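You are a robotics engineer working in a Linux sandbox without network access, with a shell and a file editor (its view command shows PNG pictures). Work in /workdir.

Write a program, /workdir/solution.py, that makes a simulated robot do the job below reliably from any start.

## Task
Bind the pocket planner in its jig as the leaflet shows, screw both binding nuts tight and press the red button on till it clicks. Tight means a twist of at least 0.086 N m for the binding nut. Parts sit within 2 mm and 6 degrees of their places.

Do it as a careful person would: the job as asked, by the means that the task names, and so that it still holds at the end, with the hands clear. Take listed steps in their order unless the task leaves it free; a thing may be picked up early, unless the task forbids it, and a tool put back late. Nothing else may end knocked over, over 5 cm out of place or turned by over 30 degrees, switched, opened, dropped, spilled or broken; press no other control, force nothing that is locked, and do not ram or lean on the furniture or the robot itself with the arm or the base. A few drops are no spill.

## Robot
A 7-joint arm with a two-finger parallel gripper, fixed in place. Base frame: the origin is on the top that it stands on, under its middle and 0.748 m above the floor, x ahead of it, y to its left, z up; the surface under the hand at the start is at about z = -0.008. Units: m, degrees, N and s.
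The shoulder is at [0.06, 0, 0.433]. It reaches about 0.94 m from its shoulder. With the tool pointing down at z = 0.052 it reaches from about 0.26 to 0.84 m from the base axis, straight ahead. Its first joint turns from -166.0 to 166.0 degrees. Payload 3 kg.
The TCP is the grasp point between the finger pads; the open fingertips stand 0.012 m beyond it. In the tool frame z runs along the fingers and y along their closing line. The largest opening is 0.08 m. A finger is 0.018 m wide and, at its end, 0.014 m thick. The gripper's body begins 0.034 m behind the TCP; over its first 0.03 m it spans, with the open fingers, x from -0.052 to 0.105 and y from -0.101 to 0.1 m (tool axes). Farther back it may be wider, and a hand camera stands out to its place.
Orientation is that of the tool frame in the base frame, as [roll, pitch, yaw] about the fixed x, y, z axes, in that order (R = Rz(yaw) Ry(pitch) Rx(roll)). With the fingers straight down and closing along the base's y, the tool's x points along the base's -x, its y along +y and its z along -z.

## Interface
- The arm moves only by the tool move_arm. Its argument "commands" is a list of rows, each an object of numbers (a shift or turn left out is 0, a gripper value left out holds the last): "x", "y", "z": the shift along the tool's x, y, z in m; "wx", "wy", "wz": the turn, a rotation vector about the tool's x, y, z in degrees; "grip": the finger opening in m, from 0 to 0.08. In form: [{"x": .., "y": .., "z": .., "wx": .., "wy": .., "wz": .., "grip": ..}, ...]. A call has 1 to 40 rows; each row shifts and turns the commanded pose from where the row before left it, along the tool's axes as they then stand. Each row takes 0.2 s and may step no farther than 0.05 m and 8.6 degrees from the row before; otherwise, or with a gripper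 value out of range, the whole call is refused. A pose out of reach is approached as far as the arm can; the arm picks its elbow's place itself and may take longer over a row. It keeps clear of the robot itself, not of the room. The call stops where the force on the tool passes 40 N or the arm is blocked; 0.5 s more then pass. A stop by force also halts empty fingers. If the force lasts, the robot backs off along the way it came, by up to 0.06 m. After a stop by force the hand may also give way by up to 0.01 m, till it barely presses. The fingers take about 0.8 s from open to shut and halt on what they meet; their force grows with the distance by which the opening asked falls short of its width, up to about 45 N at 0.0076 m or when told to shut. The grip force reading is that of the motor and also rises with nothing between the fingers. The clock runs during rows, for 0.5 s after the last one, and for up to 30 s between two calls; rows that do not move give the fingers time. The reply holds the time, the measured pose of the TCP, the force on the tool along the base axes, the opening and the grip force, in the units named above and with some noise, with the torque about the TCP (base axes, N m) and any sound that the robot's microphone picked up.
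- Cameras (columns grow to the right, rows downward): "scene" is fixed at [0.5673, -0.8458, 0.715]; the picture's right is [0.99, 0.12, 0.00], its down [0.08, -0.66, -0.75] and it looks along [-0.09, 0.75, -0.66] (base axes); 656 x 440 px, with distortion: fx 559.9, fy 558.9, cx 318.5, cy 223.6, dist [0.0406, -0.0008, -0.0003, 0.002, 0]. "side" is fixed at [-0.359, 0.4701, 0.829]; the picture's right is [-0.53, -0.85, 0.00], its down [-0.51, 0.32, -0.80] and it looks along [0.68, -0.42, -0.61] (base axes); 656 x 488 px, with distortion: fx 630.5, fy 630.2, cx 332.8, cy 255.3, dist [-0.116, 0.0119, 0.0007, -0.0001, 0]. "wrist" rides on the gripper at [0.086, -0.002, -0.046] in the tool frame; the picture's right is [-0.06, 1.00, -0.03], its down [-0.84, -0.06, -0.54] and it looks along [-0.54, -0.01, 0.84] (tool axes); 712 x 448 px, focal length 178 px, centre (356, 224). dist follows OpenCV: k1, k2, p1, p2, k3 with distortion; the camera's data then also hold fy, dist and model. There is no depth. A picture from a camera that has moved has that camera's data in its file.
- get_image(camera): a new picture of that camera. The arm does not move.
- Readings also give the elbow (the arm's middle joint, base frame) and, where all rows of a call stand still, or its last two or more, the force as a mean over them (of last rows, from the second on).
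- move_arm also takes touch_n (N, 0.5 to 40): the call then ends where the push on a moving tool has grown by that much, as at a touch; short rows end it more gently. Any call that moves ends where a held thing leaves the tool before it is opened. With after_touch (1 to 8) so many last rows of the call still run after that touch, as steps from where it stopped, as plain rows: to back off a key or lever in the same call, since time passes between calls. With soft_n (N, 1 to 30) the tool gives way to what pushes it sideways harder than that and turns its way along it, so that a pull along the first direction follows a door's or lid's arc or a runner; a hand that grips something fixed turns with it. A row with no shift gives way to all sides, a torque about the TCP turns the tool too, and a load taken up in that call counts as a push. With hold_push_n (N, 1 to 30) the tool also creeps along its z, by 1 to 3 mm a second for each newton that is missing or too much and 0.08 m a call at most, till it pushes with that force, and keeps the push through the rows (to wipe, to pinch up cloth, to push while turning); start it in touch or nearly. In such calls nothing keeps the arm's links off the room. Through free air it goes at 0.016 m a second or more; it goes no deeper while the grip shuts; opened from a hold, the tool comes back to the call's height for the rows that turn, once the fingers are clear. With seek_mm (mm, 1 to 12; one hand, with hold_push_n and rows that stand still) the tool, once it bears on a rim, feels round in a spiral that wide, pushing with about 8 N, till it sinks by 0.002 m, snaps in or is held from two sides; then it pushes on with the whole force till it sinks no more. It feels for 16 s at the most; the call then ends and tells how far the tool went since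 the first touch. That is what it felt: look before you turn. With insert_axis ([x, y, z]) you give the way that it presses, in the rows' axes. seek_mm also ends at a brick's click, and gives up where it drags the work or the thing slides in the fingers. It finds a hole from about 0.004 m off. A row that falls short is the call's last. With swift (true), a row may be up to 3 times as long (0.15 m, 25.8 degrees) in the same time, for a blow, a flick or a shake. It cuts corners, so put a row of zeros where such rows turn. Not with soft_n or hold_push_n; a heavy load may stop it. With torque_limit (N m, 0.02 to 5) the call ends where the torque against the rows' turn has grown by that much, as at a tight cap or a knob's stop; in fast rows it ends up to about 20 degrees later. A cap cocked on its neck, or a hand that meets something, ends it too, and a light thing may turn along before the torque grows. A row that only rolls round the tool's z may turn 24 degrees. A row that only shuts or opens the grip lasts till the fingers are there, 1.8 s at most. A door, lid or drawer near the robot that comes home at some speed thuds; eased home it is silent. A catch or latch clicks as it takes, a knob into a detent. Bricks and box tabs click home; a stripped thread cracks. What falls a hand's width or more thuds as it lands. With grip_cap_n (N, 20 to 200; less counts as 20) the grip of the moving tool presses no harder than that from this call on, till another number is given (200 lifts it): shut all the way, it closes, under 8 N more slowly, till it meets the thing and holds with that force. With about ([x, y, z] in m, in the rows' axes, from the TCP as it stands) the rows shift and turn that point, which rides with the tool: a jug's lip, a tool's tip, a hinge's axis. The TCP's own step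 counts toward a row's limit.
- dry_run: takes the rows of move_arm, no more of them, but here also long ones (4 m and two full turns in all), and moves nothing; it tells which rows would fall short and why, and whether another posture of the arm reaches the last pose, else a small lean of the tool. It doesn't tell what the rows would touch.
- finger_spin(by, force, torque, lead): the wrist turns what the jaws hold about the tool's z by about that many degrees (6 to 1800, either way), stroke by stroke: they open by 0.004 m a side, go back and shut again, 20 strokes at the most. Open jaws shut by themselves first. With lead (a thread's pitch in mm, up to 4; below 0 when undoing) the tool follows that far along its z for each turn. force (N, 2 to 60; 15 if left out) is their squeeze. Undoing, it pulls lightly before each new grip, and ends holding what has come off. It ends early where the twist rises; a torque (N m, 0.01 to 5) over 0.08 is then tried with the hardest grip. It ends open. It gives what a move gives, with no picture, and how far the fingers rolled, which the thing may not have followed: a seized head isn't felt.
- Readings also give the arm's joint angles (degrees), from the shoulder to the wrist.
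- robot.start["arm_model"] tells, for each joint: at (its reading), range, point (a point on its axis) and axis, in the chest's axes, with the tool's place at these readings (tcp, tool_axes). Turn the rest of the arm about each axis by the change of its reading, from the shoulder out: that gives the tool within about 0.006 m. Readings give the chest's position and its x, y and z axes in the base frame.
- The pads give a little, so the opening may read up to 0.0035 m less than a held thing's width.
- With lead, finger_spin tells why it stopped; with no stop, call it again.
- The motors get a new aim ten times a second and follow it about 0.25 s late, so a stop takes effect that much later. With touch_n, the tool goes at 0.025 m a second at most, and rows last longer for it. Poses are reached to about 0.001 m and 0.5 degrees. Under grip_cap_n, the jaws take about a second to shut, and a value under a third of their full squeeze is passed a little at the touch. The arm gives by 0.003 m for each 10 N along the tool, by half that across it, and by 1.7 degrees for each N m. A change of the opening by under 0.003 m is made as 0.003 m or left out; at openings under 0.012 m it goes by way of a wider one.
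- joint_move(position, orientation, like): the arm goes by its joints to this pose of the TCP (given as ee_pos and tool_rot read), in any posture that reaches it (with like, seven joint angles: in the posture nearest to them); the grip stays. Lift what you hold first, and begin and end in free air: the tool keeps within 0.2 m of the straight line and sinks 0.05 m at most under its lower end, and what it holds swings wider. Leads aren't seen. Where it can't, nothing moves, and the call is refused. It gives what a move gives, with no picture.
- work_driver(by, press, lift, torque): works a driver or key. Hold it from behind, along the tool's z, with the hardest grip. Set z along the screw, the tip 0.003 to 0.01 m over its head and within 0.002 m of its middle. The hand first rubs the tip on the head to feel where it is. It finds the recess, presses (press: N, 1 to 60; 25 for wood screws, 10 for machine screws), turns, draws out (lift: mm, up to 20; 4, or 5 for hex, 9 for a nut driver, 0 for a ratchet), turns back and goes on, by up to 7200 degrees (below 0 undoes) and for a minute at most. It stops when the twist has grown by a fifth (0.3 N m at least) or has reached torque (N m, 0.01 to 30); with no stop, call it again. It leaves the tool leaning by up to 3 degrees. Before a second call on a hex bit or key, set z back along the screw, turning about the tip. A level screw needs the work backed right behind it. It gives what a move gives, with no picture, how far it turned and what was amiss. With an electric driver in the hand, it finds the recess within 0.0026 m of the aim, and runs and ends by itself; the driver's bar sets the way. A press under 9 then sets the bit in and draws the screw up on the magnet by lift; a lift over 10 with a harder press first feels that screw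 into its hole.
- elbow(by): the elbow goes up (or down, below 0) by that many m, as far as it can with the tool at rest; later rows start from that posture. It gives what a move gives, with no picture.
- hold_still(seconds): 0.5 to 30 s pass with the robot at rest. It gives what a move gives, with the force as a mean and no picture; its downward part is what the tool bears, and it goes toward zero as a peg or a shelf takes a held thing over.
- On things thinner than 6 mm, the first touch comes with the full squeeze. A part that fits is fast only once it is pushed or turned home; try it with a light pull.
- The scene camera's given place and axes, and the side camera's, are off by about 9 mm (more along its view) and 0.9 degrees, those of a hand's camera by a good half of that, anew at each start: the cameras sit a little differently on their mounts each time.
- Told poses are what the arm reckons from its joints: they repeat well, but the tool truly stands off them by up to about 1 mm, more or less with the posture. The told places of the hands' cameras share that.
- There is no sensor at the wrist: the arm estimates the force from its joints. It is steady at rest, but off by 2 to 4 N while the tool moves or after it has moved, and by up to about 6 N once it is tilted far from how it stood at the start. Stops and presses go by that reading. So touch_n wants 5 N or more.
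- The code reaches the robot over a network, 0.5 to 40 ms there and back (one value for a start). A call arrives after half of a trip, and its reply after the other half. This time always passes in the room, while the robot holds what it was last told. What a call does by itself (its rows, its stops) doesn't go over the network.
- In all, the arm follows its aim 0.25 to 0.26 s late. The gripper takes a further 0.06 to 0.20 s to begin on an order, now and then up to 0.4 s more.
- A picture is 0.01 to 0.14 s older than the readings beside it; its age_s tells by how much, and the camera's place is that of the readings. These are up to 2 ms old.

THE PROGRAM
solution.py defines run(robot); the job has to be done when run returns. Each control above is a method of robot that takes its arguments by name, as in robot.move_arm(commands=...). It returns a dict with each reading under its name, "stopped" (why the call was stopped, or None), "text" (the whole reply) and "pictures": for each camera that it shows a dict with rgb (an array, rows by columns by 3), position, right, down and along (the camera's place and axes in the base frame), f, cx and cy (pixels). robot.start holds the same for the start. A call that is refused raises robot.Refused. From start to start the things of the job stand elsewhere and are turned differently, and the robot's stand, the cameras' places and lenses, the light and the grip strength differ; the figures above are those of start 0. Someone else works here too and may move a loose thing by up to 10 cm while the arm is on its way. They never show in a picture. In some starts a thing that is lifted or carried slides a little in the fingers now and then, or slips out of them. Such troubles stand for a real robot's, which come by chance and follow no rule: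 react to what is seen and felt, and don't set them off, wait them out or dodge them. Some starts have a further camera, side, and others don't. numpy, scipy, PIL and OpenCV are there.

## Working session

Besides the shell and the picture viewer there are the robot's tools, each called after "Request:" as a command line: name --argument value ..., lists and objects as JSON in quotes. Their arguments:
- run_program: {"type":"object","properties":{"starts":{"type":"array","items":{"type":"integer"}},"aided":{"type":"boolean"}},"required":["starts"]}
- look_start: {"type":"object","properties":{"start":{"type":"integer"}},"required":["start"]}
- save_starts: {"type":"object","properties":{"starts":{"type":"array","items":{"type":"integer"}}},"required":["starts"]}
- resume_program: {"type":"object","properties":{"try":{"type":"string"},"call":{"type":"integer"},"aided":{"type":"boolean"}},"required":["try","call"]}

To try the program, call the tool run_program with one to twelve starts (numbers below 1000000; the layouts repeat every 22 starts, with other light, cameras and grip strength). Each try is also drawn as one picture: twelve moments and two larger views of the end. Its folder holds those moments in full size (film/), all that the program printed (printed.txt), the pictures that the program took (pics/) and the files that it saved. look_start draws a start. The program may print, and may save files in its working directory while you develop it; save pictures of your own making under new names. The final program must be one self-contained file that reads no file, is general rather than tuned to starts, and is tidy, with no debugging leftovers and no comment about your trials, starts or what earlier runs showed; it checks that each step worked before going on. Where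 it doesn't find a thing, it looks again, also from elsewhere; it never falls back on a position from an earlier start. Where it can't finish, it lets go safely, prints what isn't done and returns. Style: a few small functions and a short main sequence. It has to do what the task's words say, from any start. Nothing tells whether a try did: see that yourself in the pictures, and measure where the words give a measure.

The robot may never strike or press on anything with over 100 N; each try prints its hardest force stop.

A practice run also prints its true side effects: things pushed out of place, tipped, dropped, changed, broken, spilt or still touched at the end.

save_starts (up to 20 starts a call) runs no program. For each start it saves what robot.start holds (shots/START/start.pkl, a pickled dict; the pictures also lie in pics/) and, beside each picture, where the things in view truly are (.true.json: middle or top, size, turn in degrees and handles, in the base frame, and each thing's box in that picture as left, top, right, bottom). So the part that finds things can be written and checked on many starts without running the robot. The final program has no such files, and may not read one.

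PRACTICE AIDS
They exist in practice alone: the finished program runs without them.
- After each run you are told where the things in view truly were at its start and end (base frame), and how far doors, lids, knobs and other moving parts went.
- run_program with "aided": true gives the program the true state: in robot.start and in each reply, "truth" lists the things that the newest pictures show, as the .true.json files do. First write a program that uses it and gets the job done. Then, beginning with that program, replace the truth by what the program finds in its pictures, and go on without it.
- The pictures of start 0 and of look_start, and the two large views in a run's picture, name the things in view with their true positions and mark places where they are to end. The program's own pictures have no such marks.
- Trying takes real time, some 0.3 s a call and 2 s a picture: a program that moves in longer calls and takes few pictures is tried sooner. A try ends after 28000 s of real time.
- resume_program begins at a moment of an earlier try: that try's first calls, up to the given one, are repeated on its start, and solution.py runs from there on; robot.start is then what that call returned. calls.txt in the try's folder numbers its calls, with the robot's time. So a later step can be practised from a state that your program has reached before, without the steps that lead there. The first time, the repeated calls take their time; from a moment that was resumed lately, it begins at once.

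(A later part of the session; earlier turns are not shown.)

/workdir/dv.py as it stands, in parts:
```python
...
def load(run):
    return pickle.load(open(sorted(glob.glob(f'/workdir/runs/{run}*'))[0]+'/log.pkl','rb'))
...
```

View /workdir/runs/051_start4424/film.png

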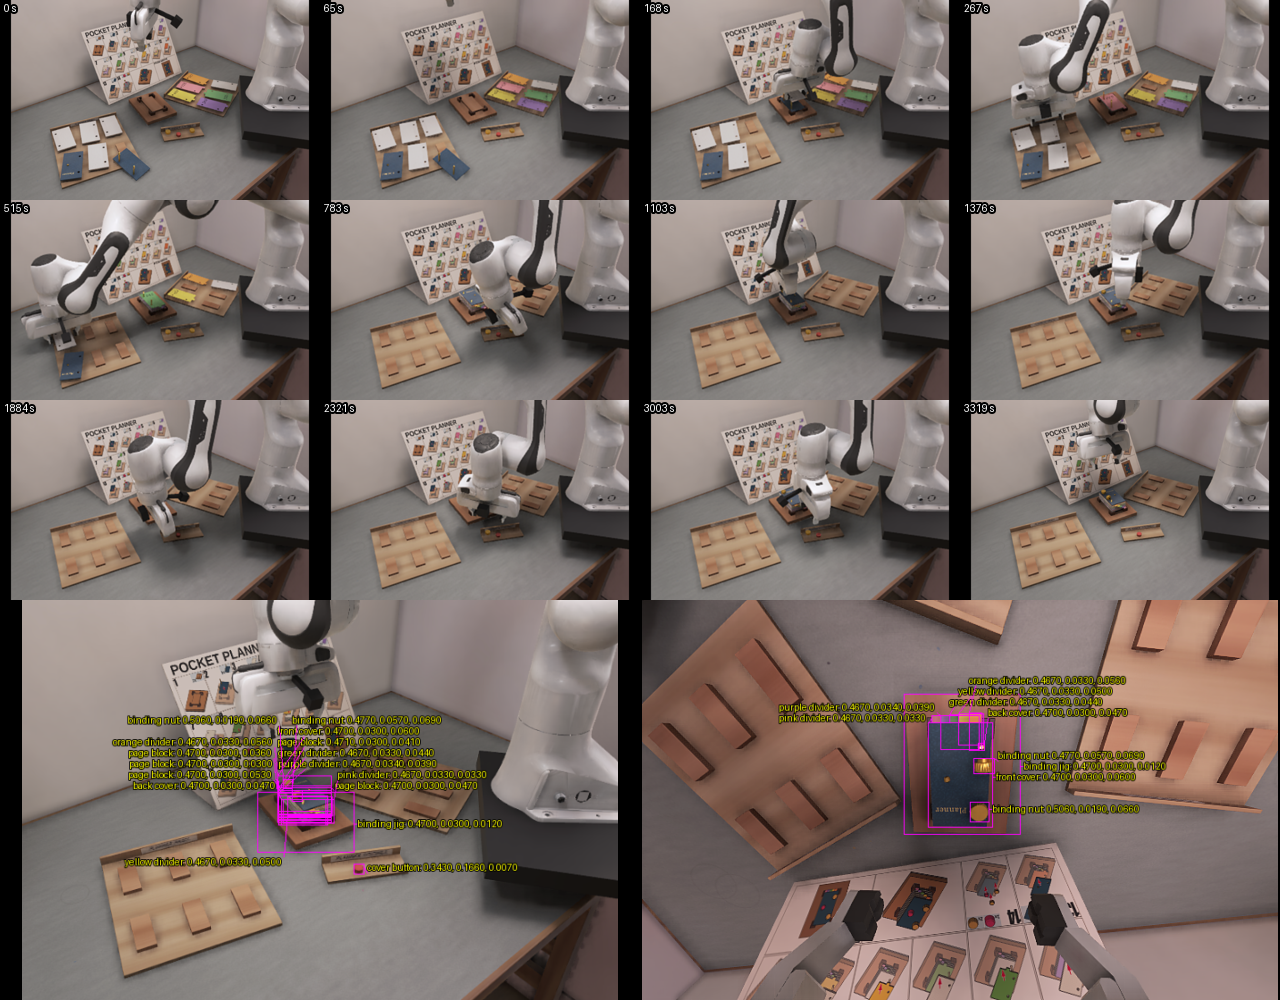

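```bash
cd /workdir && head -5 runs/051_start4424/calls.txt | cut -c1-300; grep -n "finger_spin" runs/051_start4424/calls.txt | cut -c1-200; ls runs/051_start4424/pics/*.png | sed 's/.*\///' | sort -n | tr '\n' ' '; cat runs/051_start4424/pics/1014_wrist.json
```

```text
1 13.9 s move_arm
2 13.9 s get_image
3 15.7 s move_arm
4 16.8 s joint_move
5 17.7 s move_arm
654:654 1103.4 s finger_spin
655:655 1173.3 s finger_spin
656:656 1227.4 s finger_spin
657:657 1239.6 s finger_spin
000_scene.png 000_side.png 000_wrist.png 003_wrist.png 007_wrist.png 021_wrist.png 023_wrist.png 025_wrist.png 028_wrist.png 030_wrist.png 035_wrist.png 040_wrist.png 042_wrist.png 048_wrist.png 052_wrist.png 055_wrist.png 065_wrist.png 072_wrist.png 075_wrist.png 080_wrist.png 087_wrist.png 089_wrist.png 093_wrist.png 099_wrist.png 108_wrist.png 114_wrist.png 122_wrist.png 127_wrist.png 130_wrist.png 134_wrist.png 150_wrist.png 157_wrist.png 163_wrist.png 171_wrist.png 173_wrist.png 177_wrist.png 183_wrist.png 192_wrist.png 197_wrist.png 201_wrist.png 203_wrist.png 207_wrist.png 213_wrist.png 227_wrist.png 233_wrist.png 239_wrist.png 243_wrist.png 245_wrist.png 250_wrist.png 255_wrist.png 263_wrist.png 270_wrist.png 276_wrist.png 281_wrist.png 287_wrist.png 293_wrist.png 301_wrist.png 312_wrist.png 316_wrist.png 320_wrist.png 322_wrist.png 326_wrist.png 341_wrist.png 349_wrist.png 355_wrist.png 361_wrist.png 364_wrist.png 366_wrist.png 370_wrist.png 376_wrist.png 382_wrist.png 387_wrist.png 390_wrist.png 392_wrist.png 396_wrist.png 402_wrist.png 411_wrist.png 417_wrist.png 420_wrist.png 423_wrist.png 427_wrist.png 429_wrist.png 433_wrist.png 438_wrist.png 445_wrist.png 450_wrist.png 454_wrist.png 460_wrist.png 466_wrist.png 471_wrist.png 473_wrist.png 477_wrist.png 482_wrist.png 490_wrist.png 496_wrist.png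 503_wrist.png 507_wrist.png 509_wrist.png 513_wrist.png 516_wrist.png 522_wrist.png 525_wrist.png 528_wrist.png 532_wrist.png 549_wrist.png 553_wrist.png 572_wrist.png 575_wrist.png 595_wrist.png 598_wrist.png 616_wrist.png 619_wrist.png 639_wrist.png 642_wrist.png 659_wrist.png 663_wrist.png 680_wrist.png 691_wrist.png 696_wrist.png 723_wrist.png 729_wrist.png 732_wrist.png 750_wrist.png 753_wrist.png 772_wrist.png 775_wrist.png 792_wrist.png 795_wrist.png 817_wrist.png 820_wrist.png 837_wrist.png 840_wrist.png 859_wrist.png 862_wrist.png 879_wrist.png 882_wrist.png 902_wrist.png 905_wrist.png 922_wrist.png 925_wrist.png 945_wrist.png 951_wrist.png 954_wrist.png 971_wrist.png 974_wrist.png 989_wrist.png 992_wrist.png 1014_wrist.png 1017_wrist.png 1034_wrist.png 1037_wrist.png 1055_wrist.png 1058_wrist.png 1077_wrist.png 1080_wrist.png 1097_wrist.png 1100_wrist.png 1118_wrist.png 1122_wrist.png 1139_wrist.png 1142_wrist.png 1162_wrist.png 1168_wrist.png 1171_wrist.png 1190_wrist.png 1193_wrist.png 1215_wrist.png 1218_wrist.png 1233_wrist.png 1236_wrist.png 1257_wrist.png 1260_wrist.png 1277_wrist.png 1280_wrist.png 1297_wrist.png 1300_wrist.png 1320_wrist.png 1323_wrist.png 1341_wrist.png 1344_wrist.png 1363_wrist.png 1366_wrist.png 1385_wrist.png 1391_wrist.png 1394_wrist.png 1416_wrist.png 1419_wrist.png 1436_wrist.png 1439_wrist.png 1458_wrist.png 1461_wrist.png 1480_wrist.png 1483_wrist.png 1501_wrist.png 1504_wrist.png 1523_wrist.png 1526_wrist.png 1543_wrist.png 1547_wrist.png 1568_wrist.png 1571_wrist.png 1590_wrist.png 1593_wrist.png 1611_wrist.png 1617_wrist.png 1620_wrist.png 1639_wrist.png 1642_wrist.png 1659_wrist.png 1662_wrist.png 1680_wrist.png 1683_wrist.png 1700_wrist.png 1703_wrist.png 1723_wrist.png 1726_wrist.png 1743_wrist.png 1746_wrist.png 1763_wrist.png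 1766_wrist.png 1786_wrist.png 1789_wrist.png 1805_wrist.png 1808_wrist.png 1828_wrist.png 1834_wrist.png 1837_wrist.png 1854_wrist.png 1857_wrist.png 1877_wrist.png 1880_wrist.png 1898_wrist.png 1901_wrist.png 1919_wrist.png 1922_wrist.png 1943_wrist.png 1946_wrist.png 1964_wrist.png 1967_wrist.png 1986_wrist.png 1995_wrist.png {"position": [0.3648, 0.1191, 0.1627], "right": [-0.3566, 0.9341, -0.0178], "down": [0.8859, 0.3441, 0.3111], "along": [0.2967, 0.0952, -0.9502], "f": 214.3, "cx": 356.0, "cy": 224.0, "age_s": 0.045}
```

```bash
cd /workdir && cat > tmp/v4424.py <<'E'
import json, sys, numpy as np, cv2
d='runs/051_start4424/pics/'
def crop(n, P, half=0.035):
    j=json.load(open(d+f'{n:03d}_wrist.json')); im=cv2.imread(d+f'{n:03d}_wrist.png')
    v=np.array(P)-j['position']; z=v@j['along']
    u,w=j['cx']+j['f']*(v@j['right'])/z, j['cy']+j['f']*(v@j['down'])/z
    h=j['f']*half/abs(z)
    s=120/h
    M=np.array([[s,0,120-s*u],[0,s,120-s*w]])
    o=cv2.warpAffine(im,M,(240,240),flags=cv2.INTER_CUBIC)
    cv2.putText(o,str(n),(3,14),0,0.5,(0,255,0),1)
    return o
P=[float(x) for x in sys.argv[1].split(',')]
ns=[int(x) for x in sys.argv[2:]]
ims=[crop(n,P) for n in ns]
while len(ims)%6: ims.append(np.zeros_like(ims[0]))
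cv2.imwrite('tmp/v4424.png',np.vstack([np.hstack(ims[i:i+6]) for i in range(0,len(ims),6)]))
E
python3 tmp/v4424.py 0.47,0.055,0.065 509 513 516 522 525 528 532 549 553 572 575 595 598 616 619 639 642 659 663 680 691 696 723 729; sed -n 470,700p runs/051_start4424/calls.txt | awk '{printf "%s:%s ", $1, substr($4,1,1)}'
```

```text
470:g 471:m 472:m 473:j 474:m 475:m 476:g 477:m 478:m 479:g 480:m 481:m 482:g 483:m 484:m 485:g 486:d 487:d 488:m 489:j 490:m 491:m 492:m 493:m 494:m 495:m 496:m 497:m 498:m 499:j 500:m 501:m 502:g 503:m 504:m 505:g 506:d 507:d 508:m 509:m 510:m 511:m 512:m 513:m 514:m 515:m 516:m 517:m 518:m 519:m 520:m 521:j 522:m 523:m 524:g 525:m 526:m 527:g 528:d 529:d 530:m 531:j 532:m 533:m 534:m 535:m 536:m 537:m 538:m 539:m 540:m 541:m 542:m 543:j 544:m 545:m 546:g 547:m 548:m 549:g 550:d 551:d 552:m 553:j 554:m 555:m 556:m 557:m 558:m 559:m 560:m 561:m 562:m 563:j 564:m 565:m 566:g 567:m 568:m 569:g 570:d 571:d 572:m 573:j 574:m 575:m 576:m 577:m 578:m 579:m 580:m 581:m 582:m 583:m 584:m 585:j 586:m 587:m 588:g 589:m 590:m 591:g 592:d 593:d 594:m 595:j 596:m 597:m 598:m 599:m 600:m 601:m 602:m 603:m 604:m 605:j 606:m 607:m 608:g 609:m 610:m 611:g 612:d 613:d 614:m 615:j 616:m 617:m 618:m 619:m 620:m 621:m 622:m 623:m 624:m 625:m 626:d 627:m 628:g 629:m 630:m 631:m 632:m 633:m 634:m 635:m 636:m 637:m 638:g 639:m 640:m 641:m 642:m 643:g 644:m 645:m 646:m 647:m 648:m 649:m 650:m 651:m 652:m 653:m 654:f 655:f 656:f 657:f 658:m 659:m 660:m 661:m 662:m 663:m 664:m 665:m 666:m 667:g 668:m 669:m 670:j 671:m 672:m 673:g 674:m 675:m 676:g 677:d 678:d 679:m 680:j 681:m 682:m 683:m 684:m 685:m 686:m 687:m 688:m 689:m 690:m 691:j 692:m 693:m 694:g 695:m 696:m 697:g 698:d 699:d 700:m 
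```

View /workdir/tmp/v4424.png

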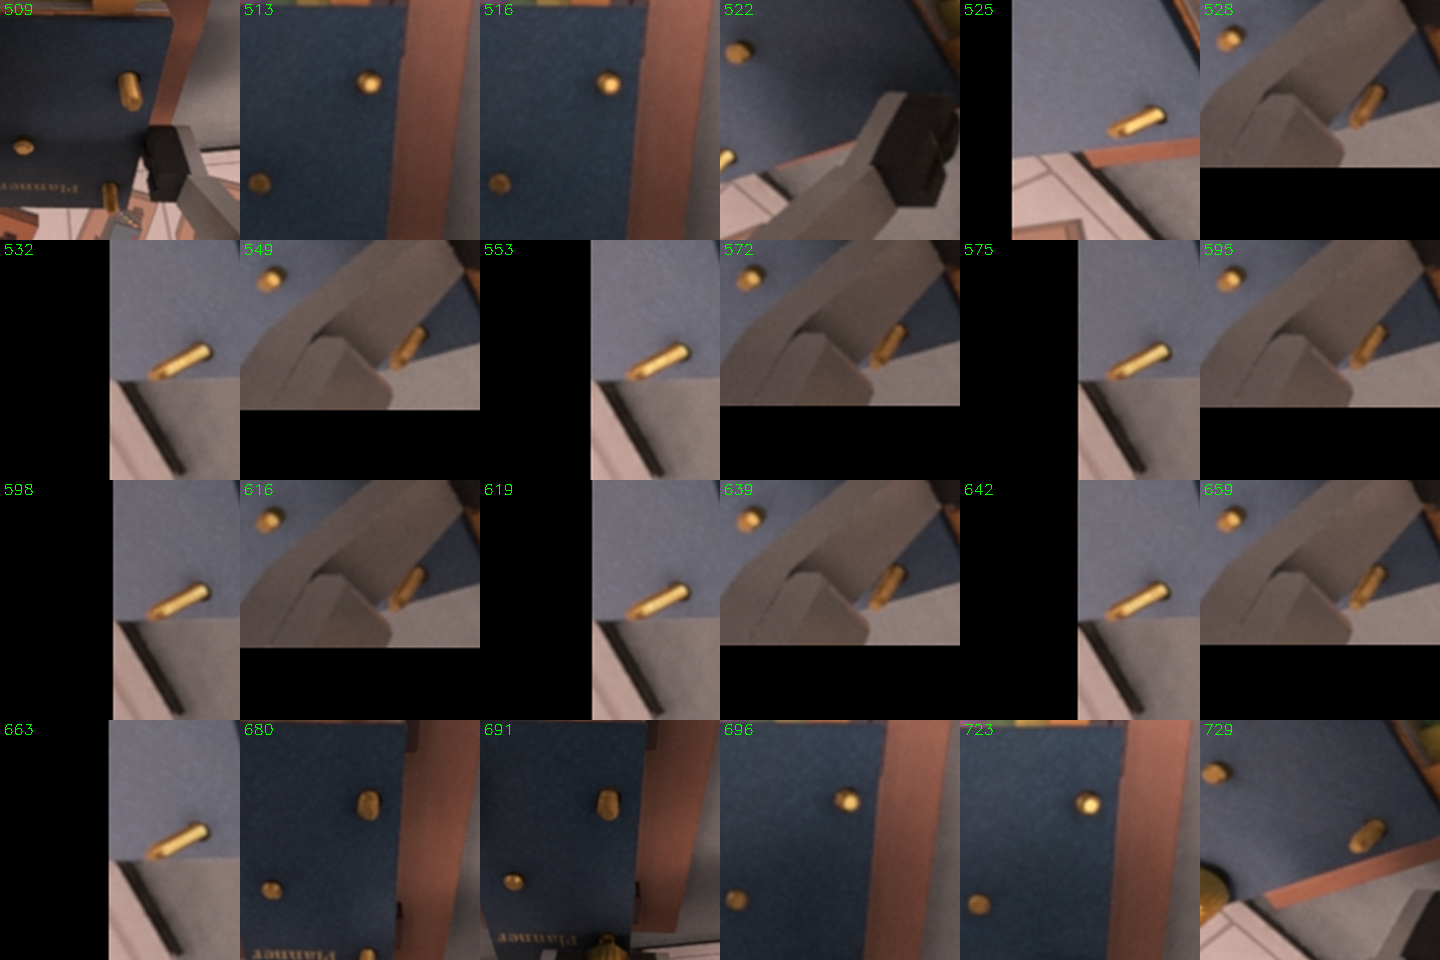

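```bash
cd /workdir && sed -i 's/half=0.035/half=float(__import__("os").environ.get("H",0.035))/' tmp/v4424.py && H=0.08 python3 tmp/v4424.py 0.343,0.166,0.007 522 525 528 532 549 553 572 575 595 598 616 619 639 642 659 663 729 732 750 753 772 775 792 795; cat src/40*
```

```text
# ---------------------------------------------------------------- moving

SHOULDER = np.array([0.06, 0, 0.433])
STAND_MIDDLE, STAND_HALF = (0, 0.042, 0), (0.137, 0.16, 0.087)
DOWN = turn(x=180)
FINGERTIP = 0.012
PALM = np.array(list(product((-0.025, 0.02), (-0.1, 0, 0.1), (-0.034, -0.064))))
BODY = np.array([*PALM, *product((-0.052, 0.105), (-0.025, 0.025), (-0.034, -0.064)),
                 *product((-0.05, 0.05), (-0.05, 0.05), (-0.15, -0.27))])


def hand_at(position, yaw, lean=0.0):
    """The tool pointing down with its camera toward `yaw`; a positive lean raises the camera."""
    return shift(*position) @ turn(z=yaw) @ DOWN @ turn(y=lean)


def azimuth(pose):
    return bearing(place(pose) - SHOULDER)


def distance(pose):
    return apart(pose, shift(*SHOULDER))


def polar(angle, radius, z):
    return np.array([SHOULDER[0] + radius * np.cos(np.radians(angle)), radius * np.sin(np.radians(angle)), z])


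def within(pose, near, far):
    """The pose moved toward or away from the robot until its distance is in this range."""
    spot = polar(azimuth(pose), np.clip(distance(pose), near, far), pose[2, 3])
    return shift(*spot - place(pose)) @ pose


def handy(hand):
    """Whether the hand is off the robot's stand, and the arm neither overstretched nor folded too tightly."""
    x, y, z = apply(inv(hand), SHOULDER)
    out, down = np.hypot(x, y) - 0.088, -z - 0.207
    on_stand = (abs(apply(hand, BODY) - STAND_MIDDLE) < STAND_HALF).all(1).any()
    return 0.238 < np.hypot(out, down) < 0.718 and out > 0.76 * down and not on_stand


def strain(hand):
    """By how many centimetres the wrist is nearer to the robot or farther from it than is comfortable."""
    return max(round(100 * abs(distance(hand @ shift(z=-0.2)) - 0.52)) - 22, 0)


def fingers(opening):
    """The corners of both fingers in the tool's frame."""
    section = [(0, FINGERTIP), (0.014, FINGERTIP), (0, -0.04), (0.028, -0.04)]
    return np.array([[(x, side * (opening / 2 + y), z) for x in (-0.009, 0.009) for y, z in section]
                     for side in (1, -1)])


@cache
def underside(opening, rim):
    """Points under the palm, the camera and the fingers, each made wider by the rim."""
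    boxes = [(-0.025, 0.02, 0, 0.1, -0.027), (-0.052, 0.105, 0, 0.025, -0.027)]
    boxes += [(-0.009, 0.009, opening / 2, opening / 2 + 0.0165 - 0.27 * z, z)
              for z in FINGERTIP - 0.008 * np.arange(5)]
    return np.array([(x, side * y, z) for x0, x1, y0, y1, z in boxes for side in (1, -1)
                     for x in np.linspace(x0 - rim, x1 + rim, int((x1 - x0) / 0.004) + 3)
                     for y in np.linspace(y0 - rim, y1 + rim, int((y1 - y0) / 0.004) + 3)])


class Arm:
    """The robot's controls, worked by poses in the base frame."""

    def __init__(self, robot):
        self.robot, self.reply, self.calibration = robot, robot.start, Calibration()
        self.aim, self.clicks = self.pose, 0

    @property
    def pose(self):
        angles = Rotation.from_euler("xyz", self.reply["tool_rot"], degrees=True)
        return shift(*self.reply["ee_pos"]) @ turn(*angles.as_rotvec(degrees=True))

    @property
    def twisted(self):
        """Whether the forearm has rolled so far that the arm may lurch."""
        return abs(self.reply["joint angles"][4]) > 60

    def path(self, goals, step=0.04, twist=8):
        """Poses along straight lines through the goals, turning the way that the wrist has room."""
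        path, wrist = [self.aim], self.reply["joint angles"][6]
        for goal in goals:
            start = path[-1]
            spin = (heading(goal) - heading(start) + 180) % 360 - 180
            wrist += azimuth(goal) - azimuth(start)
            if not -225 < wrist - spin < 135:
                spin += 360 * np.sign(wrist - spin)
            wrist -= spin
            way, rest = place(goal) - place(start), rotvec(inv(turn(z=spin) @ start) @ goal)
            count = int(max(norm(way) / step, (abs(spin) + norm(rest)) / twist) + 0.999)
            path += [shift(*t * way) @ spun(start, t * spin) @ turn(*t * rest) for t in np.arange(1, count + 1) / count]
        return path

    def rows(self, goals, step, twist):
        path = self.path(goals, step, twist)
        steps = [inv(a) @ b for a, b in zip(path, path[1:])]
        return [dict(zip(("x", "y", "z", "wx", "wy", "wz"), map(float, [*place(s), *rotvec(s)]))) for s in steps]

    def send(self, rows, **options):
        self.reply = self.robot.move_arm(commands=rows, **options)
        self.clicks += any(sound in str(self.reply.get("heard")) for sound in ("click", "snap"))
        if self.reply["stopped"]:
            self.aim = self.pose
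            if "left the tool" in self.reply["stopped"]:
                raise Trouble("it slipped out of the fingers")
        return not self.reply["stopped"]

    def try_move(self, *goals, step=0.04, twist=8, rest=0, **options):
        """Go through the goals; false if something stopped the tool on its way."""
        rows = self.rows(goals, step, twist) + [{"x": 0}] * rest
        if not all(self.send(rows[first:first + 40], **options) for first in range(0, len(rows), 40)):
            return False
        self.aim = goals[-1]
        return True

    def move(self, *goals, **options):
        """Go through the goals in free air and come to rest."""
        arrived = self.try_move(*goals, rest=2, **options)
        miss = inv(self.aim) @ self.pose
        if not arrived or norm(place(miss)) > 0.006 or norm(rotvec(miss)) > 4:
            self.aim = self.pose
            raise Trouble(self.reply["stopped"] or "the arm fell short")

    def descend(self, *goals, legs=1):
        """Go through the goals, slowly and with an eye on the force on the last legs."""
        self.move(*goals[:-legs])
        if norm(self.aim - goals[-1]) > 1e-6:
            self.move(*goals[-legs:], step=0.005, touch_n=12)

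    def pose_joints(self, goal, posture):
        """Go to the goal by the joints; false if there is no way."""
        angles = Rotation.from_matrix(goal[:3, :3]).as_euler("xyz", degrees=True).tolist()
        try:
            self.reply = self.robot.joint_move(position=place(goal).tolist(), orientation=angles, like=posture.tolist())
        except self.robot.Refused:
            say('Refused swing', self.reply["joint angles"])
            return False
        self.aim = self.pose if self.reply["stopped"] else goal
        if self.reply["stopped"]:
            raise Trouble(self.reply["stopped"])
        return True

    def swing(self, goal):
        """Go to the goal with the elbow up and the hand turned as far as the wrist allows, by stages if need be."""
        wrist = (azimuth(goal) - heading(goal) + 405) % 360 - 225
        for _ in range(3):
            posture = np.array([azimuth(goal), 20, 0, 130, 0, 40, np.clip(wrist, -195, 105)])
            if not self.pose_joints(spun(goal, wrist - posture[6]), posture):
                self.pose_joints(self.aim, (np.r_[azimuth(self.aim), posture[1:]] + self.reply["joint angles"]) / 2)
            elif len(self.path([goal], twist=180)) > 2:
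                wrist -= 360 * np.sign(wrist)
            else:
                return
            say('staged', self.reply["joint angles"])
        self.move(goal)

    def feel(self, goal, force=5):
        """Creep toward the goal; false if the tool met something first."""
        return self.try_move(goal, step=0.0012, rest=1, touch_n=force)

    def sound(self, goal):
        """The height at which the tool meets something, or None. It feels twice, as friction can feign a touch."""
        for _ in range(5):
            height = self.pose[2, 3]
            if self.feel(goal):
                return None
            if height - self.pose[2, 3] < 0.001:
                break
        say('    sound', _, (height - self.pose[2, 3]) * 1e3)
        return height

    def reaches(self, *goals):
        return "fall short" not in self.robot.dry_run(commands=self.rows(goals, 0.2, 30))["text"]

    def settle(self, goal):
        """Come down onto the goal from just above it until friction in the joints leaves little error."""
        lead = np.zeros(3)
        for _ in range(5):
            aim = shift(*lead[:2]) @ spun(goal, lead[2])
            self.move(raised(aim, 0.008), aim)
            error = np.r_[(place(self.pose) - place(goal))[:2], rotvec(self.pose @ inv(goal))[2]]
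            say('      settle', error * [1e3, 1e3, 1])
            if norm(error[:2]) < 0.00035 and abs(error[2]) < 0.3:
                return
            lead -= 0.6 * error

    def stir(self, centre, radius=0.0024):
        """Circle round `centre` in a shrinking spiral."""
        radii = np.linspace(radius, radius / 4, 18)
        self.try_move(centre, *[shift(r * np.cos(k), r * np.sin(k)) @ centre for k, r in enumerate(radii)], centre)

    def grip(self, opening, force=20):
        self.send([{"grip": float(np.clip(opening, 0, 0.08))}], grip_cap_n=force)
        return self.reply["opening"]

    def spin(self, angle, torque):
        """Screw a nut on by this angle at the most; true if it resisted with the torque."""
        self.reply = self.robot.finger_spin(by=angle, force=15, torque=torque, lead=0.8)
        self.aim = self.pose
        say('    spin', self.reply.get("fingers rolled"), self.reply["opening"], self.reply["joint angles"], self.reply["text"][-60:].replace("\n", " "))
        return "torque asked for" in str(self.reply["stopped"])

    def holds(self):
        """Whether the fingers squeeze something, once everything has come to rest."""
        self.reply = self.robot.hold_still(seconds=1.5)
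        return self.reply["opening"] > 0.0015 and self.reply["gripper_force"] > 8

    def look(self):
        """A picture from the hand camera."""
        blocks = [apply(self.pose, block) for block in (*fingers(self.reply["opening"]), PALM[::2])]
        return View(self.robot.get_image(camera="wrist")["pictures"]["wrist"], self.calibration, blocks)
```

View /workdir/tmp/v4424.png

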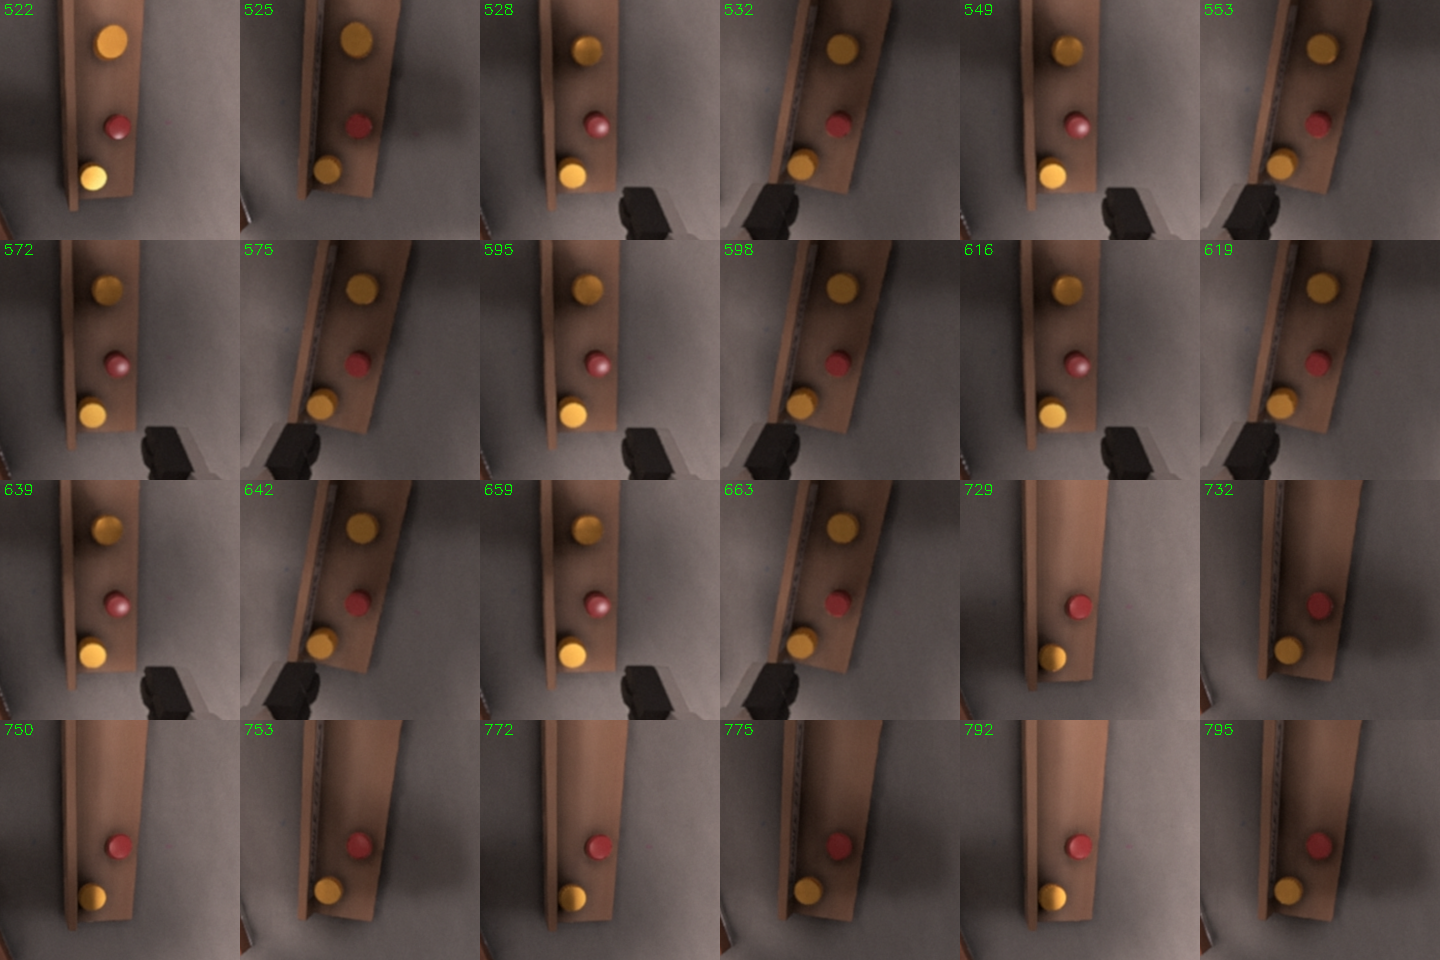

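```bash
cd /workdir && cat build.sh final.sh; cat src/50*
```

```text
cat src/*.py logwrap.py > solution.py && python -c "import solution"
cat src/*.py | grep -vE '^ +say\(' > solution.py && python3 -c "import solution"
# ---------------------------------------------------------------- the workplace

OVERVIEW_HEIGHT, SWING_HEIGHT = 0.42, 0.18


def backed(hand, rise):
    """The hand drawn up, and outward too if it is by the robot's stand."""
    return raised(within(hand, min(distance(hand) + 0.8 * rise, 0.35), 1), rise)


def aloft(pose):
    """The nearest place at which the hand can turn freely."""
    return raised(within(pose, 0.38, 1), max(SWING_HEIGHT - pose[2, 3], 0))


def patient(method):
    """Make a method begin once more, from higher up, if it meets with trouble."""
    def tried_twice(self, *arguments):
        with suppress(Trouble):
            return method(self, *arguments)
        say('TROUBLE', 'again', method.__name__)
        self.arm.try_move(raised(self.arm.aim, 0.05))
        return method(self, *arguments)

    return tried_twice


class Workplace:
    """Where the jig, the leaflet and the loose sheets are, and safe ways between them."""

    def __init__(self, arm):
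        self.arm, self.jig, self.leaflet, self.ground = arm, None, None, None
        self.tints, self.loose, self.trays, self.homes = {}, [], [], []
        self.seat, self.stack, self.fitted = np.eye(4), 0, []

    @property
    def mm(self):
        return self.arm.calibration.mm

    @property
    def desk(self):
        return self.jig[2, 3] - 28 * self.mm

    def stack_pose(self, height, spot=(0, 0)):
        return self.jig @ self.seat @ shift(*np.r_[spot, height] * self.mm)

    def height_of(self, pose):
        return (pose[2, 3] - self.jig[2, 3]) / self.mm

    def from_above(self, target, back, swing=0.0):
        """A picture from high up, `back` metres nearer to the robot than the target."""
        angle, radius = azimuth(target) + swing, max(distance(target), 0.47) - back
        self.visit(hand_at(polar(angle, radius, OVERVIEW_HEIGHT), angle + 180, 10))
        return self.arm.look()

    def overview(self, swing=0.0):
        return [self.from_above(self.jig, back, swing) for back in (0, 0.12, 0.2)]

    def find_work(self):
        """The middle of the sheets that the cameras show at the start."""
        views = [View(picture, Calibration()) for picture in self.arm.robot.start["pictures"].values()]
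        sheets = [found for found, _ in see_sheets(views, shift(0.35, 0, 0.01), 0.7) if found.body > 0.85]
        say('work', len(sheets))
        return shift(*np.median([place(found.pose) for found in sheets], 0)) if sheets else self.arm.pose

    def find_jig(self, work):
        for back, swing in (0.1, 0), (0.2, 0), (0.1, 12), (0.1, -12):
            view = self.from_above(work, back, swing)
            guesses = search(view, JIG, level_at(work, 0.02), 0.4, 8)
            found = max((fit([view], JIG, guess, rise=0.03, reach=3) for guess in guesses), key=quality, default=None)
            if found and found.body > 0.8 and found.detail > 0.5:
                return found.pose
        raise Trouble("the jig is not to be seen")

    def see_jig(self, view, rise=0.0):
        """Bring the jig's pose up to date from a view; false if the view doesn't show it. A move needs better proof."""
        def fitted(guess):
            stack = [slab(29, 59, 0, self.stack)] if self.stack else []
            return fit([view.without([(stack, guess)])], JIG, guess, rise=rise, reach=8)

        def merit(found):
            return found.whole - 0.17 * (apart(found.pose, self.jig) > 0.004)

        found = fitted(self.jig)
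        if merit(found) < 0.8:
            found = max([found, *map(fitted, search(view, JIG, self.jig, 0.13, 6))], key=merit)
        say('    jig', err(found.pose, self.jig)[[0, 1, 2, 5]], found.body, found.detail, merit(found))
        if merit(found) < 0.58:
            return False
        self.jig = facing(found.pose, self.jig if self.leaflet is None else self.leaflet)
        return True

    def touch(self, spot, yaw, doubt=0.03, rub=False):
        """Press lightly on a spot with the shut fingers, rubbing it if asked; gives its height."""
        arm, below = self.arm, hand_at(spot + [0, 0, FINGERTIP - doubt], yaw)
        arm.grip(0)
        arm.descend(raised(below, 2 * doubt + 0.03), raised(below, 2 * doubt))
        if rub and not arm.feel(below):
            arm.stir(raised(below, arm.pose[2, 3] - below[2, 3] - 0.001), 0.006)
            arm.try_move(raised(arm.aim, 0.004))
        height = arm.sound(below) or below[2, 3]
        arm.move(raised(arm.aim, 0.06))
        return height - FINGERTIP

    def calibrate(self):
        """Measure the camera's mount and the parts' scale on the jig; gives the views if they agree."""
        arm, yaw = self.arm, azimuth(self.jig) + 180
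        self.visit(hand_at(place(self.jig) + [0, 0, 0.22], yaw, 20))
        views = [arm.look()]
        if not self.see_jig(views[0], rise=0.03):
            return None
        eye = place(views[0].pose)
        scale = (eye[2] - self.touch(place(self.jig), yaw, 0.06)) / (eye[2] - self.jig[2, 3])
        arm.grip(0.08)
        self.jig[:3, 3] = eye + (place(self.jig) - eye) * scale
        arm.calibration.mm *= scale
        for height, spin in (0.13, 0), (0.06, 0), (0.1, -60), (0.1, 40), (0.1, 130):
            arm.move(hand_at(place(self.jig) + [0, 0, height], yaw + spin))
            views.append(arm.look())
            for reach in 16, 5:
                found = fit(views, JIG, self.jig, rise=0, tilt=0.1, grow=0.05, reach=reach, calibrate=True)
                self.jig = levelled(found.pose)
        checks = [fit([view], JIG, self.jig, rise=0, reach=3) for view in views]
        say('cal', self.mm * 1e3, place(self.jig) * 1e3, place(arm.calibration.mount) * 1e3, rotvec(arm.calibration.mount), np.array([(c.body, apart(c.pose, self.jig) * 1e3) for c in checks]).T.ravel())
        return views if all(check.body > 0.65 and apart(check.pose, self.jig) < 0.0015 for check in checks) else None

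    @patient
    def survey(self):
        """Find the jig and the leaflet; gives the order of the dividers that the leaflet shows."""
        work = self.find_work()
        for _ in range(4):
            self.arm.calibration = Calibration()
            self.jig = work = self.find_jig(work)
            if close_views := self.calibrate():
                break
        else:
            raise Trouble("the jig could not be measured")
        views = []
        for swing in 0, 10, -10, 5:
            views += self.overview(swing)
            points = np.vstack([stereo_points(*pair) for pair in zip(views[-3:], views[-2:])])
            points = points[(points[:, 2] > self.desk + 0.05) & (norm(points - place(self.jig), axis=1) < 0.5)]
            self.leaflet = leaning_plane(points, self.desk) if len(points) else None
            say('leaflet', len(points), self.leaflet is not None and (heading(self.leaflet), 90 - slant(self.leaflet), apply(inv(levelled(self.leaflet)), place(self.jig))))
            order = self.leaflet is not None and read_dividers(views, self.leaflet)
            if order and self.take_stock(views):
                self.jig = facing(self.jig, self.leaflet)
                self.find_trays(close_views + views)
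                return order
        raise Trouble("the leaflet and the sheets could not be made out")

    def sheets_in(self, views):
        seen = see_sheets(views, level_at(self.jig, self.desk + 0.016), 0.5)
        return [(found, tint) for found, tint in seen if (inv(self.leaflet) @ found.pose)[2, 3] > 0]

    def take_stock(self, views):
        """Tell the twelve sheets apart and learn how their colours look here; false if some are missing."""
        seen = self.sheets_in(views)
        colours = ["cover"] * 2 + ["page"] * 5 + DIVIDERS
        if len(seen) < len(colours):
            return False
        costs = np.array([[norm(tint - TINTS[colour]) ** 2 - quality(found) - found.body for found, tint in seen]
                          for colour in colours])
        chosen = [(colour, *seen[index]) for colour, index in zip(colours, linear_sum_assignment(costs)[1])]
        say('stock', len(seen), [(c, int(f.body * 100), int(f.detail * 100), round(float(norm(t - TINTS[c])), 2)) for c, f, t in chosen], [(int(f.body * 100), int(f.detail * 100)) for f, t in seen if not any(f is c[1] for c in chosen)])
        if any(found.detail < 0.55 - 0.06 * len(views) for _, found, _ in chosen[2:]):
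            return False
        self.loose = sorted(((colour, found.pose) for colour, found, _ in chosen),
                            key=lambda entry: apart(entry[1], self.jig) + (distance(entry[1]) < 0.3))
        self.tints = {colour: np.mean([tint for c, _, tint in chosen if c == colour], 0) for colour in TINTS}
        return True

    def on_riser(self, pose):
        return slant(pose) < 6 and abs(pose[2, 3] - self.desk - 0.019) < 0.008

    def in_stack(self, pose):
        return self.stack and apart(pose, self.jig) < 0.004 and slant(pose) < 4 and self.height_of(pose) < self.stack

    def things(self):
        """Models and poses of the jig, the planner and the loose parts."""
        planner = [slab(27.75, 53.7, 0, self.stack, (0, -4)), *posts(0)] if self.stack else []
        planner += [rod(spot, 8.3, self.stack, self.stack + 11) for spot in self.fitted]
        sheets = [([slab(27.75, 49.7, 0, 7)], pose)
                  for colour, pose in self.loose if colour in TINTS and self.on_riser(pose)]
        fittings = [([rod((0, 0), 8.5, -6, 6)], shift(*middle(pose)))
                    for colour, pose in self.loose if colour not in TINTS]
        return [(JIG + planner, self.jig)] + sheets + fittings

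    def free_risers(self):
        """The tops of the three handiest risers that no sheet lies on."""
        tops = [levelled(pose @ shift(*np.r_[riser, 16] * self.mm)) for _, pose in self.trays[:2] for riser in RISERS]
        tops = [top for top in tops if all(apart(top, pose) > 0.05 for _, pose in self.things())]
        return sorted(tops, key=lambda top: abs(distance(top) - 0.5))[:3]

    def find_trays(self, views):
        """Lay a tray under the sheets on either side of the jig, and seek the small tray."""
        plane = level_at(self.jig, self.desk) @ turn(z=heading(self.leaflet))
        spots = apply(inv(plane), [place(pose) for _, pose in self.loose])
        sizes = [scaled(size) for size in np.arange(0.85, 1.2, 0.03)]
        big = [[plane @ match(np.array(RISERS) * self.mm, half) @ size for size in sizes[4:8]]
               for half in np.split(spots[spots[:, 0].argsort()], 2)]
        small = [facing(guess, plane)
                 for size in sizes for guess in search(views[-2], SMALL_TRAY, plane @ size, 0.25, 3)]
        for model, guesses in zip((TRAY, TRAY, SMALL_TRAY), (*big, small)):
            views = [view.without(self.things() + self.trays) for view in views]
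            found = max((fit(views, model, guess, rise=0, grow=0.02, reach=4) for guess in guesses), key=quality)
            say('    tray', err(found.pose, guesses[0])[[0, 1, 5]], found.pose[2, 2], found.body, found.detail)
            self.trays.append((model, found.pose))

    def move_tray(self, index, change):
        """Note that a tray has moved, and what lies on it."""
        model, before = self.trays[index]
        self.trays[index] = model, change @ before
        self.loose = [(colour, change @ pose if model is TRAY and apart(pose, before) < 0.14 else pose)
                      for colour, pose in self.loose]

    def tray_holds(self, index):
        """Poses and openings with which the tool has room to pinch a tray by a free riser or by its wall."""
        (model, pose), sheets = self.trays[index], [inv(pose) for colour, pose in self.loose if colour in TINTS]
        if model is TRAY:
            opening, yaw, spots = 0.044, 90, [(x, y + along, 10) for along in (0, 24, -24) for x, y in RISERS]
        else:
            opening, yaw, spots = 0.015, 0, [(x, 22, 20) for x in (0, 30, -30, 58, -58)]
        hands = [hand_at(spot + [0, 0, FINGERTIP], heading(pose) + yaw)
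                 for spot in apply(pose, np.multiply(spots, self.mm))]
        for hand in sorted(both_ways(hands), key=strain):
            beside = all((abs(apply(sheet @ hand, fingers(opening)[:, :6])[..., :2]) > (0.03, 0.052)).any(2).all()
                         for sheet in sheets)
            if beside and self.has_room(hand, opening):
                yield hand, opening

    def note_homes(self):
        self.homes = self.homes or [levelled(pose) for _, pose in self.trays]

    def slide_tray(self, index, way):
        """Slide a tray to a place given in millimetres from its home; false if it is there or can't be held."""
        self.note_homes()
        arm, pose = self.arm, levelled(self.trays[index][1])
        goal = self.homes[index] @ shift(*np.multiply(way, self.mm))
        for hand, opening in self.tray_holds(index) if apart(pose, goal) > 0.015 else ():
            end = goal @ inv(pose) @ hand
            if handy(end) and self.clear(end) and arm.reaches(*self.approach(hand), end):
                self.visit(backed(hand, 0.05))
                arm.grip(opening)
                arm.descend(raised(hand, 0.015), hand)
                arm.grip(0, 45)
                start = levelled(arm.pose)
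                arm.try_move(end, step=0.003, twist=1, rest=2, touch_n=15)
                self.move_tray(index, level_at(arm.pose, start[2, 3]) @ turn(z=heading(arm.pose)) @ inv(start))
                say('  drag tray', index, way, err(goal, pose)[[0, 1, 5]], arm.reply["opening"], arm.reply["ft_force"], err(hand, pose)[:2])
                arm.grip(opening)
                arm.move(raised(arm.aim, 0.015), backed(arm.aim, 0.05))
                self.map_ground()
                return True
        return False

    def tidy(self):
        """Slide the trays back to where they stood."""
        for index, _ in product(range(len(self.homes)), range(2)):
            with suppress(Trouble):
                self.slide_tray(index, (0, 0))
        self.homes = []

    def see_ground(self, views):
        """Bring the trays and sheets near the hand up to date, and map the ground."""
        bare = [view.without(self.things()) for view in views]
        for index, (model, pose) in enumerate(self.trays):
            if apart(pose, self.arm.pose) < 0.27:
                guesses = [pose] + [facing(guess, pose) for guess in search(bare[0], model, pose, 0.11, 3)]
                found = max((fit(bare, model, guess, rise=0, reach=10) for guess in guesses), key=quality)
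                say('    tray', index, err(found.pose, pose)[[0, 1, 5]], found.whole, fit(bare, model, pose, rise=0, reach=1.5).whole)
                if found.whole > max(fit(bare, model, pose, rise=0, reach=1.5).whole + 0.04, 0.5):
                    self.move_tray(index, found.pose @ inv(pose))
        for index, (colour, pose) in enumerate(self.loose):
            if colour in TINTS and apart(pose, self.arm.pose) < 0.18:
                found = fit(views, DIVIDER if colour in DIVIDERS else PAGE, pose, tilt=3, reach=10)
                self.loose[index] = colour, found.pose if found.body > 0.7 and self.on_riser(found.pose) else pose
        self.map_ground()

    def map_ground(self):
        foot = [slab(220, 20, 0, 25, (0, 20))], levelled(self.leaflet)
        self.ground = Ground(self.desk, [foot, *self.trays, *self.things()], self.mm)

    def colours_of(self, tint):
        """The colours that a tint may stand for; an overexposed one tells less."""
        gaps = {colour: norm((0.65 * known + 0.35 * np.array(TINTS[colour]) - tint) * [1, 0.6, 1])
                for colour, known in self.tints.items()}
        return [colour for colour in gaps if gaps[colour] < min(gaps.values()) + (0.45 if tint[2] > -0.015 else 0.15)]

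    def clear(self, hand):
        """Whether the hand's body keeps off the leaflet."""
        corners = apply(inv(self.leaflet) @ hand, BODY)
        return not ((corners[:, 2] < 0.008) & (abs(corners[:, 0]) < 0.27)).any()

    def route(self, start, goal):
        """The way to carry a part: up, across at the least safe height, and down. The hand makes wide turns upright."""
        ends = [raised(pose, 0.012 * (pose[2, 3] < self.desk + 0.08)) for pose in (start, goal)]
        turns = start[:3, 0] @ goal[:3, 0] < 0.6
        for height in self.desk + np.array([0.095, 0.13, 0.17, 0.22]) + 0.08 * turns * norm(goal[:2, 2]):
            way = [backed(pose, max(height - pose[2, 3], 0)) for pose in ends]
            way[1:1] = [within(hand_at(place(pose), heading(pose)) if turns else pose, 0.37, 0.72) for pose in way]
            if all(self.clear(pose) for pose in self.arm.path(way) if pose[2, 3] > height - 0.001):
                break
        return [ends[0], *way, ends[1], goal]

    def carry(self, goal):
        if not self.arm.twisted:
            self.arm.descend(*self.route(self.arm.aim, goal), legs=2)
        if self.arm.twisted:
            self.visit(goal)

    def approach(self, goal):
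        return [aloft(self.arm.aim), aloft(goal), backed(goal, max(0.1 - goal[2, 3], 0)), goal]

    def has_room(self, hand, opening, rim=0.0):
        """Whether the hand keeps off everything, but for what its fingertips may just touch."""
        return handy(hand) and self.clear(hand) and self.ground.gaps(hand, underside(opening, rim)).min() > -0.0045

    def can_reach(self, hand):
        return self.arm.reaches(*self.approach(hand))

    def can_carry(self, hand, goal):
        return self.arm.reaches(*self.approach(hand), *self.route(hand, goal))

    def visit(self, goal):
        """Take the empty hand to the goal, over everything on the desk."""
        start, (up, over, *down) = self.arm.aim, self.approach(goal)
        nearby = start[2, 3] > 0.075 and apart(start, goal) < 0.1 and norm(rotvec(inv(start) @ goal)) < 30
        if not nearby or self.arm.twisted:
            self.arm.try_move(backed(start, max(0.1 - start[2, 3], 0)), up, rest=1)
            self.arm.swing(over)
        self.arm.descend(*down)

    def strokes(self, face, drag):
        """The first and last poses of the tool with which its fingertips have room for a drag on a face."""
        spot, opening = apply(face, np.r_[drag.press, 0] * self.mm), SWIVEL_OPENING * bool(drag.spin)
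        pull = shift(*levelled(face)[:2, :2] @ (drag.pull + DRAG_LAG * unit(drag.pull)) * self.mm)
        stances = product((0, -10, 15, -20, 30), (0, 180) if drag.spin else range(-90, 270, 30))
        hands = [hand_at(spot, heading(face) + yaw, lean) @ shift(0.009 * np.sign(lean), 0, -FINGERTIP)
                 for lean, yaw in stances]
        for hand in sorted(hands, key=strain):
            if self.has_room(hand, opening) and self.has_room(raised(pull @ spun(hand, drag.spin), 0.012), opening):
                yield hand, pull @ spun(hand, drag.spin)

    def drag(self, face, drag):
        """Press the fingertips on a sheet's face and draw it along."""
        arm = self.arm
        for hand, end in self.strokes(face, drag):
            if arm.reaches(*self.approach(raised(hand, -0.006)), raised(end, -0.006)):
                say('    stroke', 180 - slant(hand), heading(hand) - heading(face))
                self.visit(backed(hand, 0.05))
                arm.grip(SWIVEL_OPENING * bool(drag.spin))
                if arm.try_move(raised(hand, 0.008 + slant(face) / 2500), step=0.005, rest=2, touch_n=9):
                    arm.feel(raised(hand, -0.04), 5 + slant(face) / 8)
                    arm.try_move(end @ inv(hand) @ arm.aim, step=0.0015, twist=2, rest=2, hold_push_n=5)
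                arm.aim = arm.pose
                arm.try_move(raised(arm.aim, 0.02), backed(arm.aim, 0.05), rest=2)
                arm.aim = arm.pose
                return

    def topple(self, pose):
        """Push over a sheet that stands on a long edge, so that it falls on its back."""
        level = level_at(pose, pose[2, 3] + 0.012) @ turn(z=bearing(pose[:3, 2]))
        for hand, end in islice(self.strokes(level, Drag((30, 0), (-58, 0))), 1):
            say('  drag topple', slant(pose))
            self.visit(backed(hand, 0.06))
            self.arm.grip(0)
            self.arm.descend(raised(hand, 0.03), hand, end, backed(end, 0.05), legs=3)

    def view_of(self, target, yaw=None, height=0.1):
        """A picture from close above the target, with the camera toward `yaw` or else toward the robot."""
        lean = np.interp(distance(target), (0.25, 0.35, 0.7, 0.8), (25, 12, 12, -10)) if yaw is None else 12
        hand = hand_at(place(target), azimuth(target) + 180 if yaw is None else yaw) @ shift(-0.045)
        hand = raised(within(hand, 0.32 if yaw is None else 0.38, 0.72), height) @ turn(y=lean)
        while not self.clear(hand):
            hand = shift(*0.01 * self.leaflet[:3, 2]) @ hand
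        self.visit(hand)
        return self.arm.look()

    def two_views(self, spot):
        """Pictures from either side of a spot."""
        across = shift(*place(within(spot, 0.22, 0.8))) @ turn(z=azimuth(spot))
        height = self.desk + (0.15 if apart(spot, self.jig) < 0.1 else 0.1) - spot[2, 3]
        return [self.view_of(across @ shift(y=y), height=height) for y in (-0.04, 0.04)]
```

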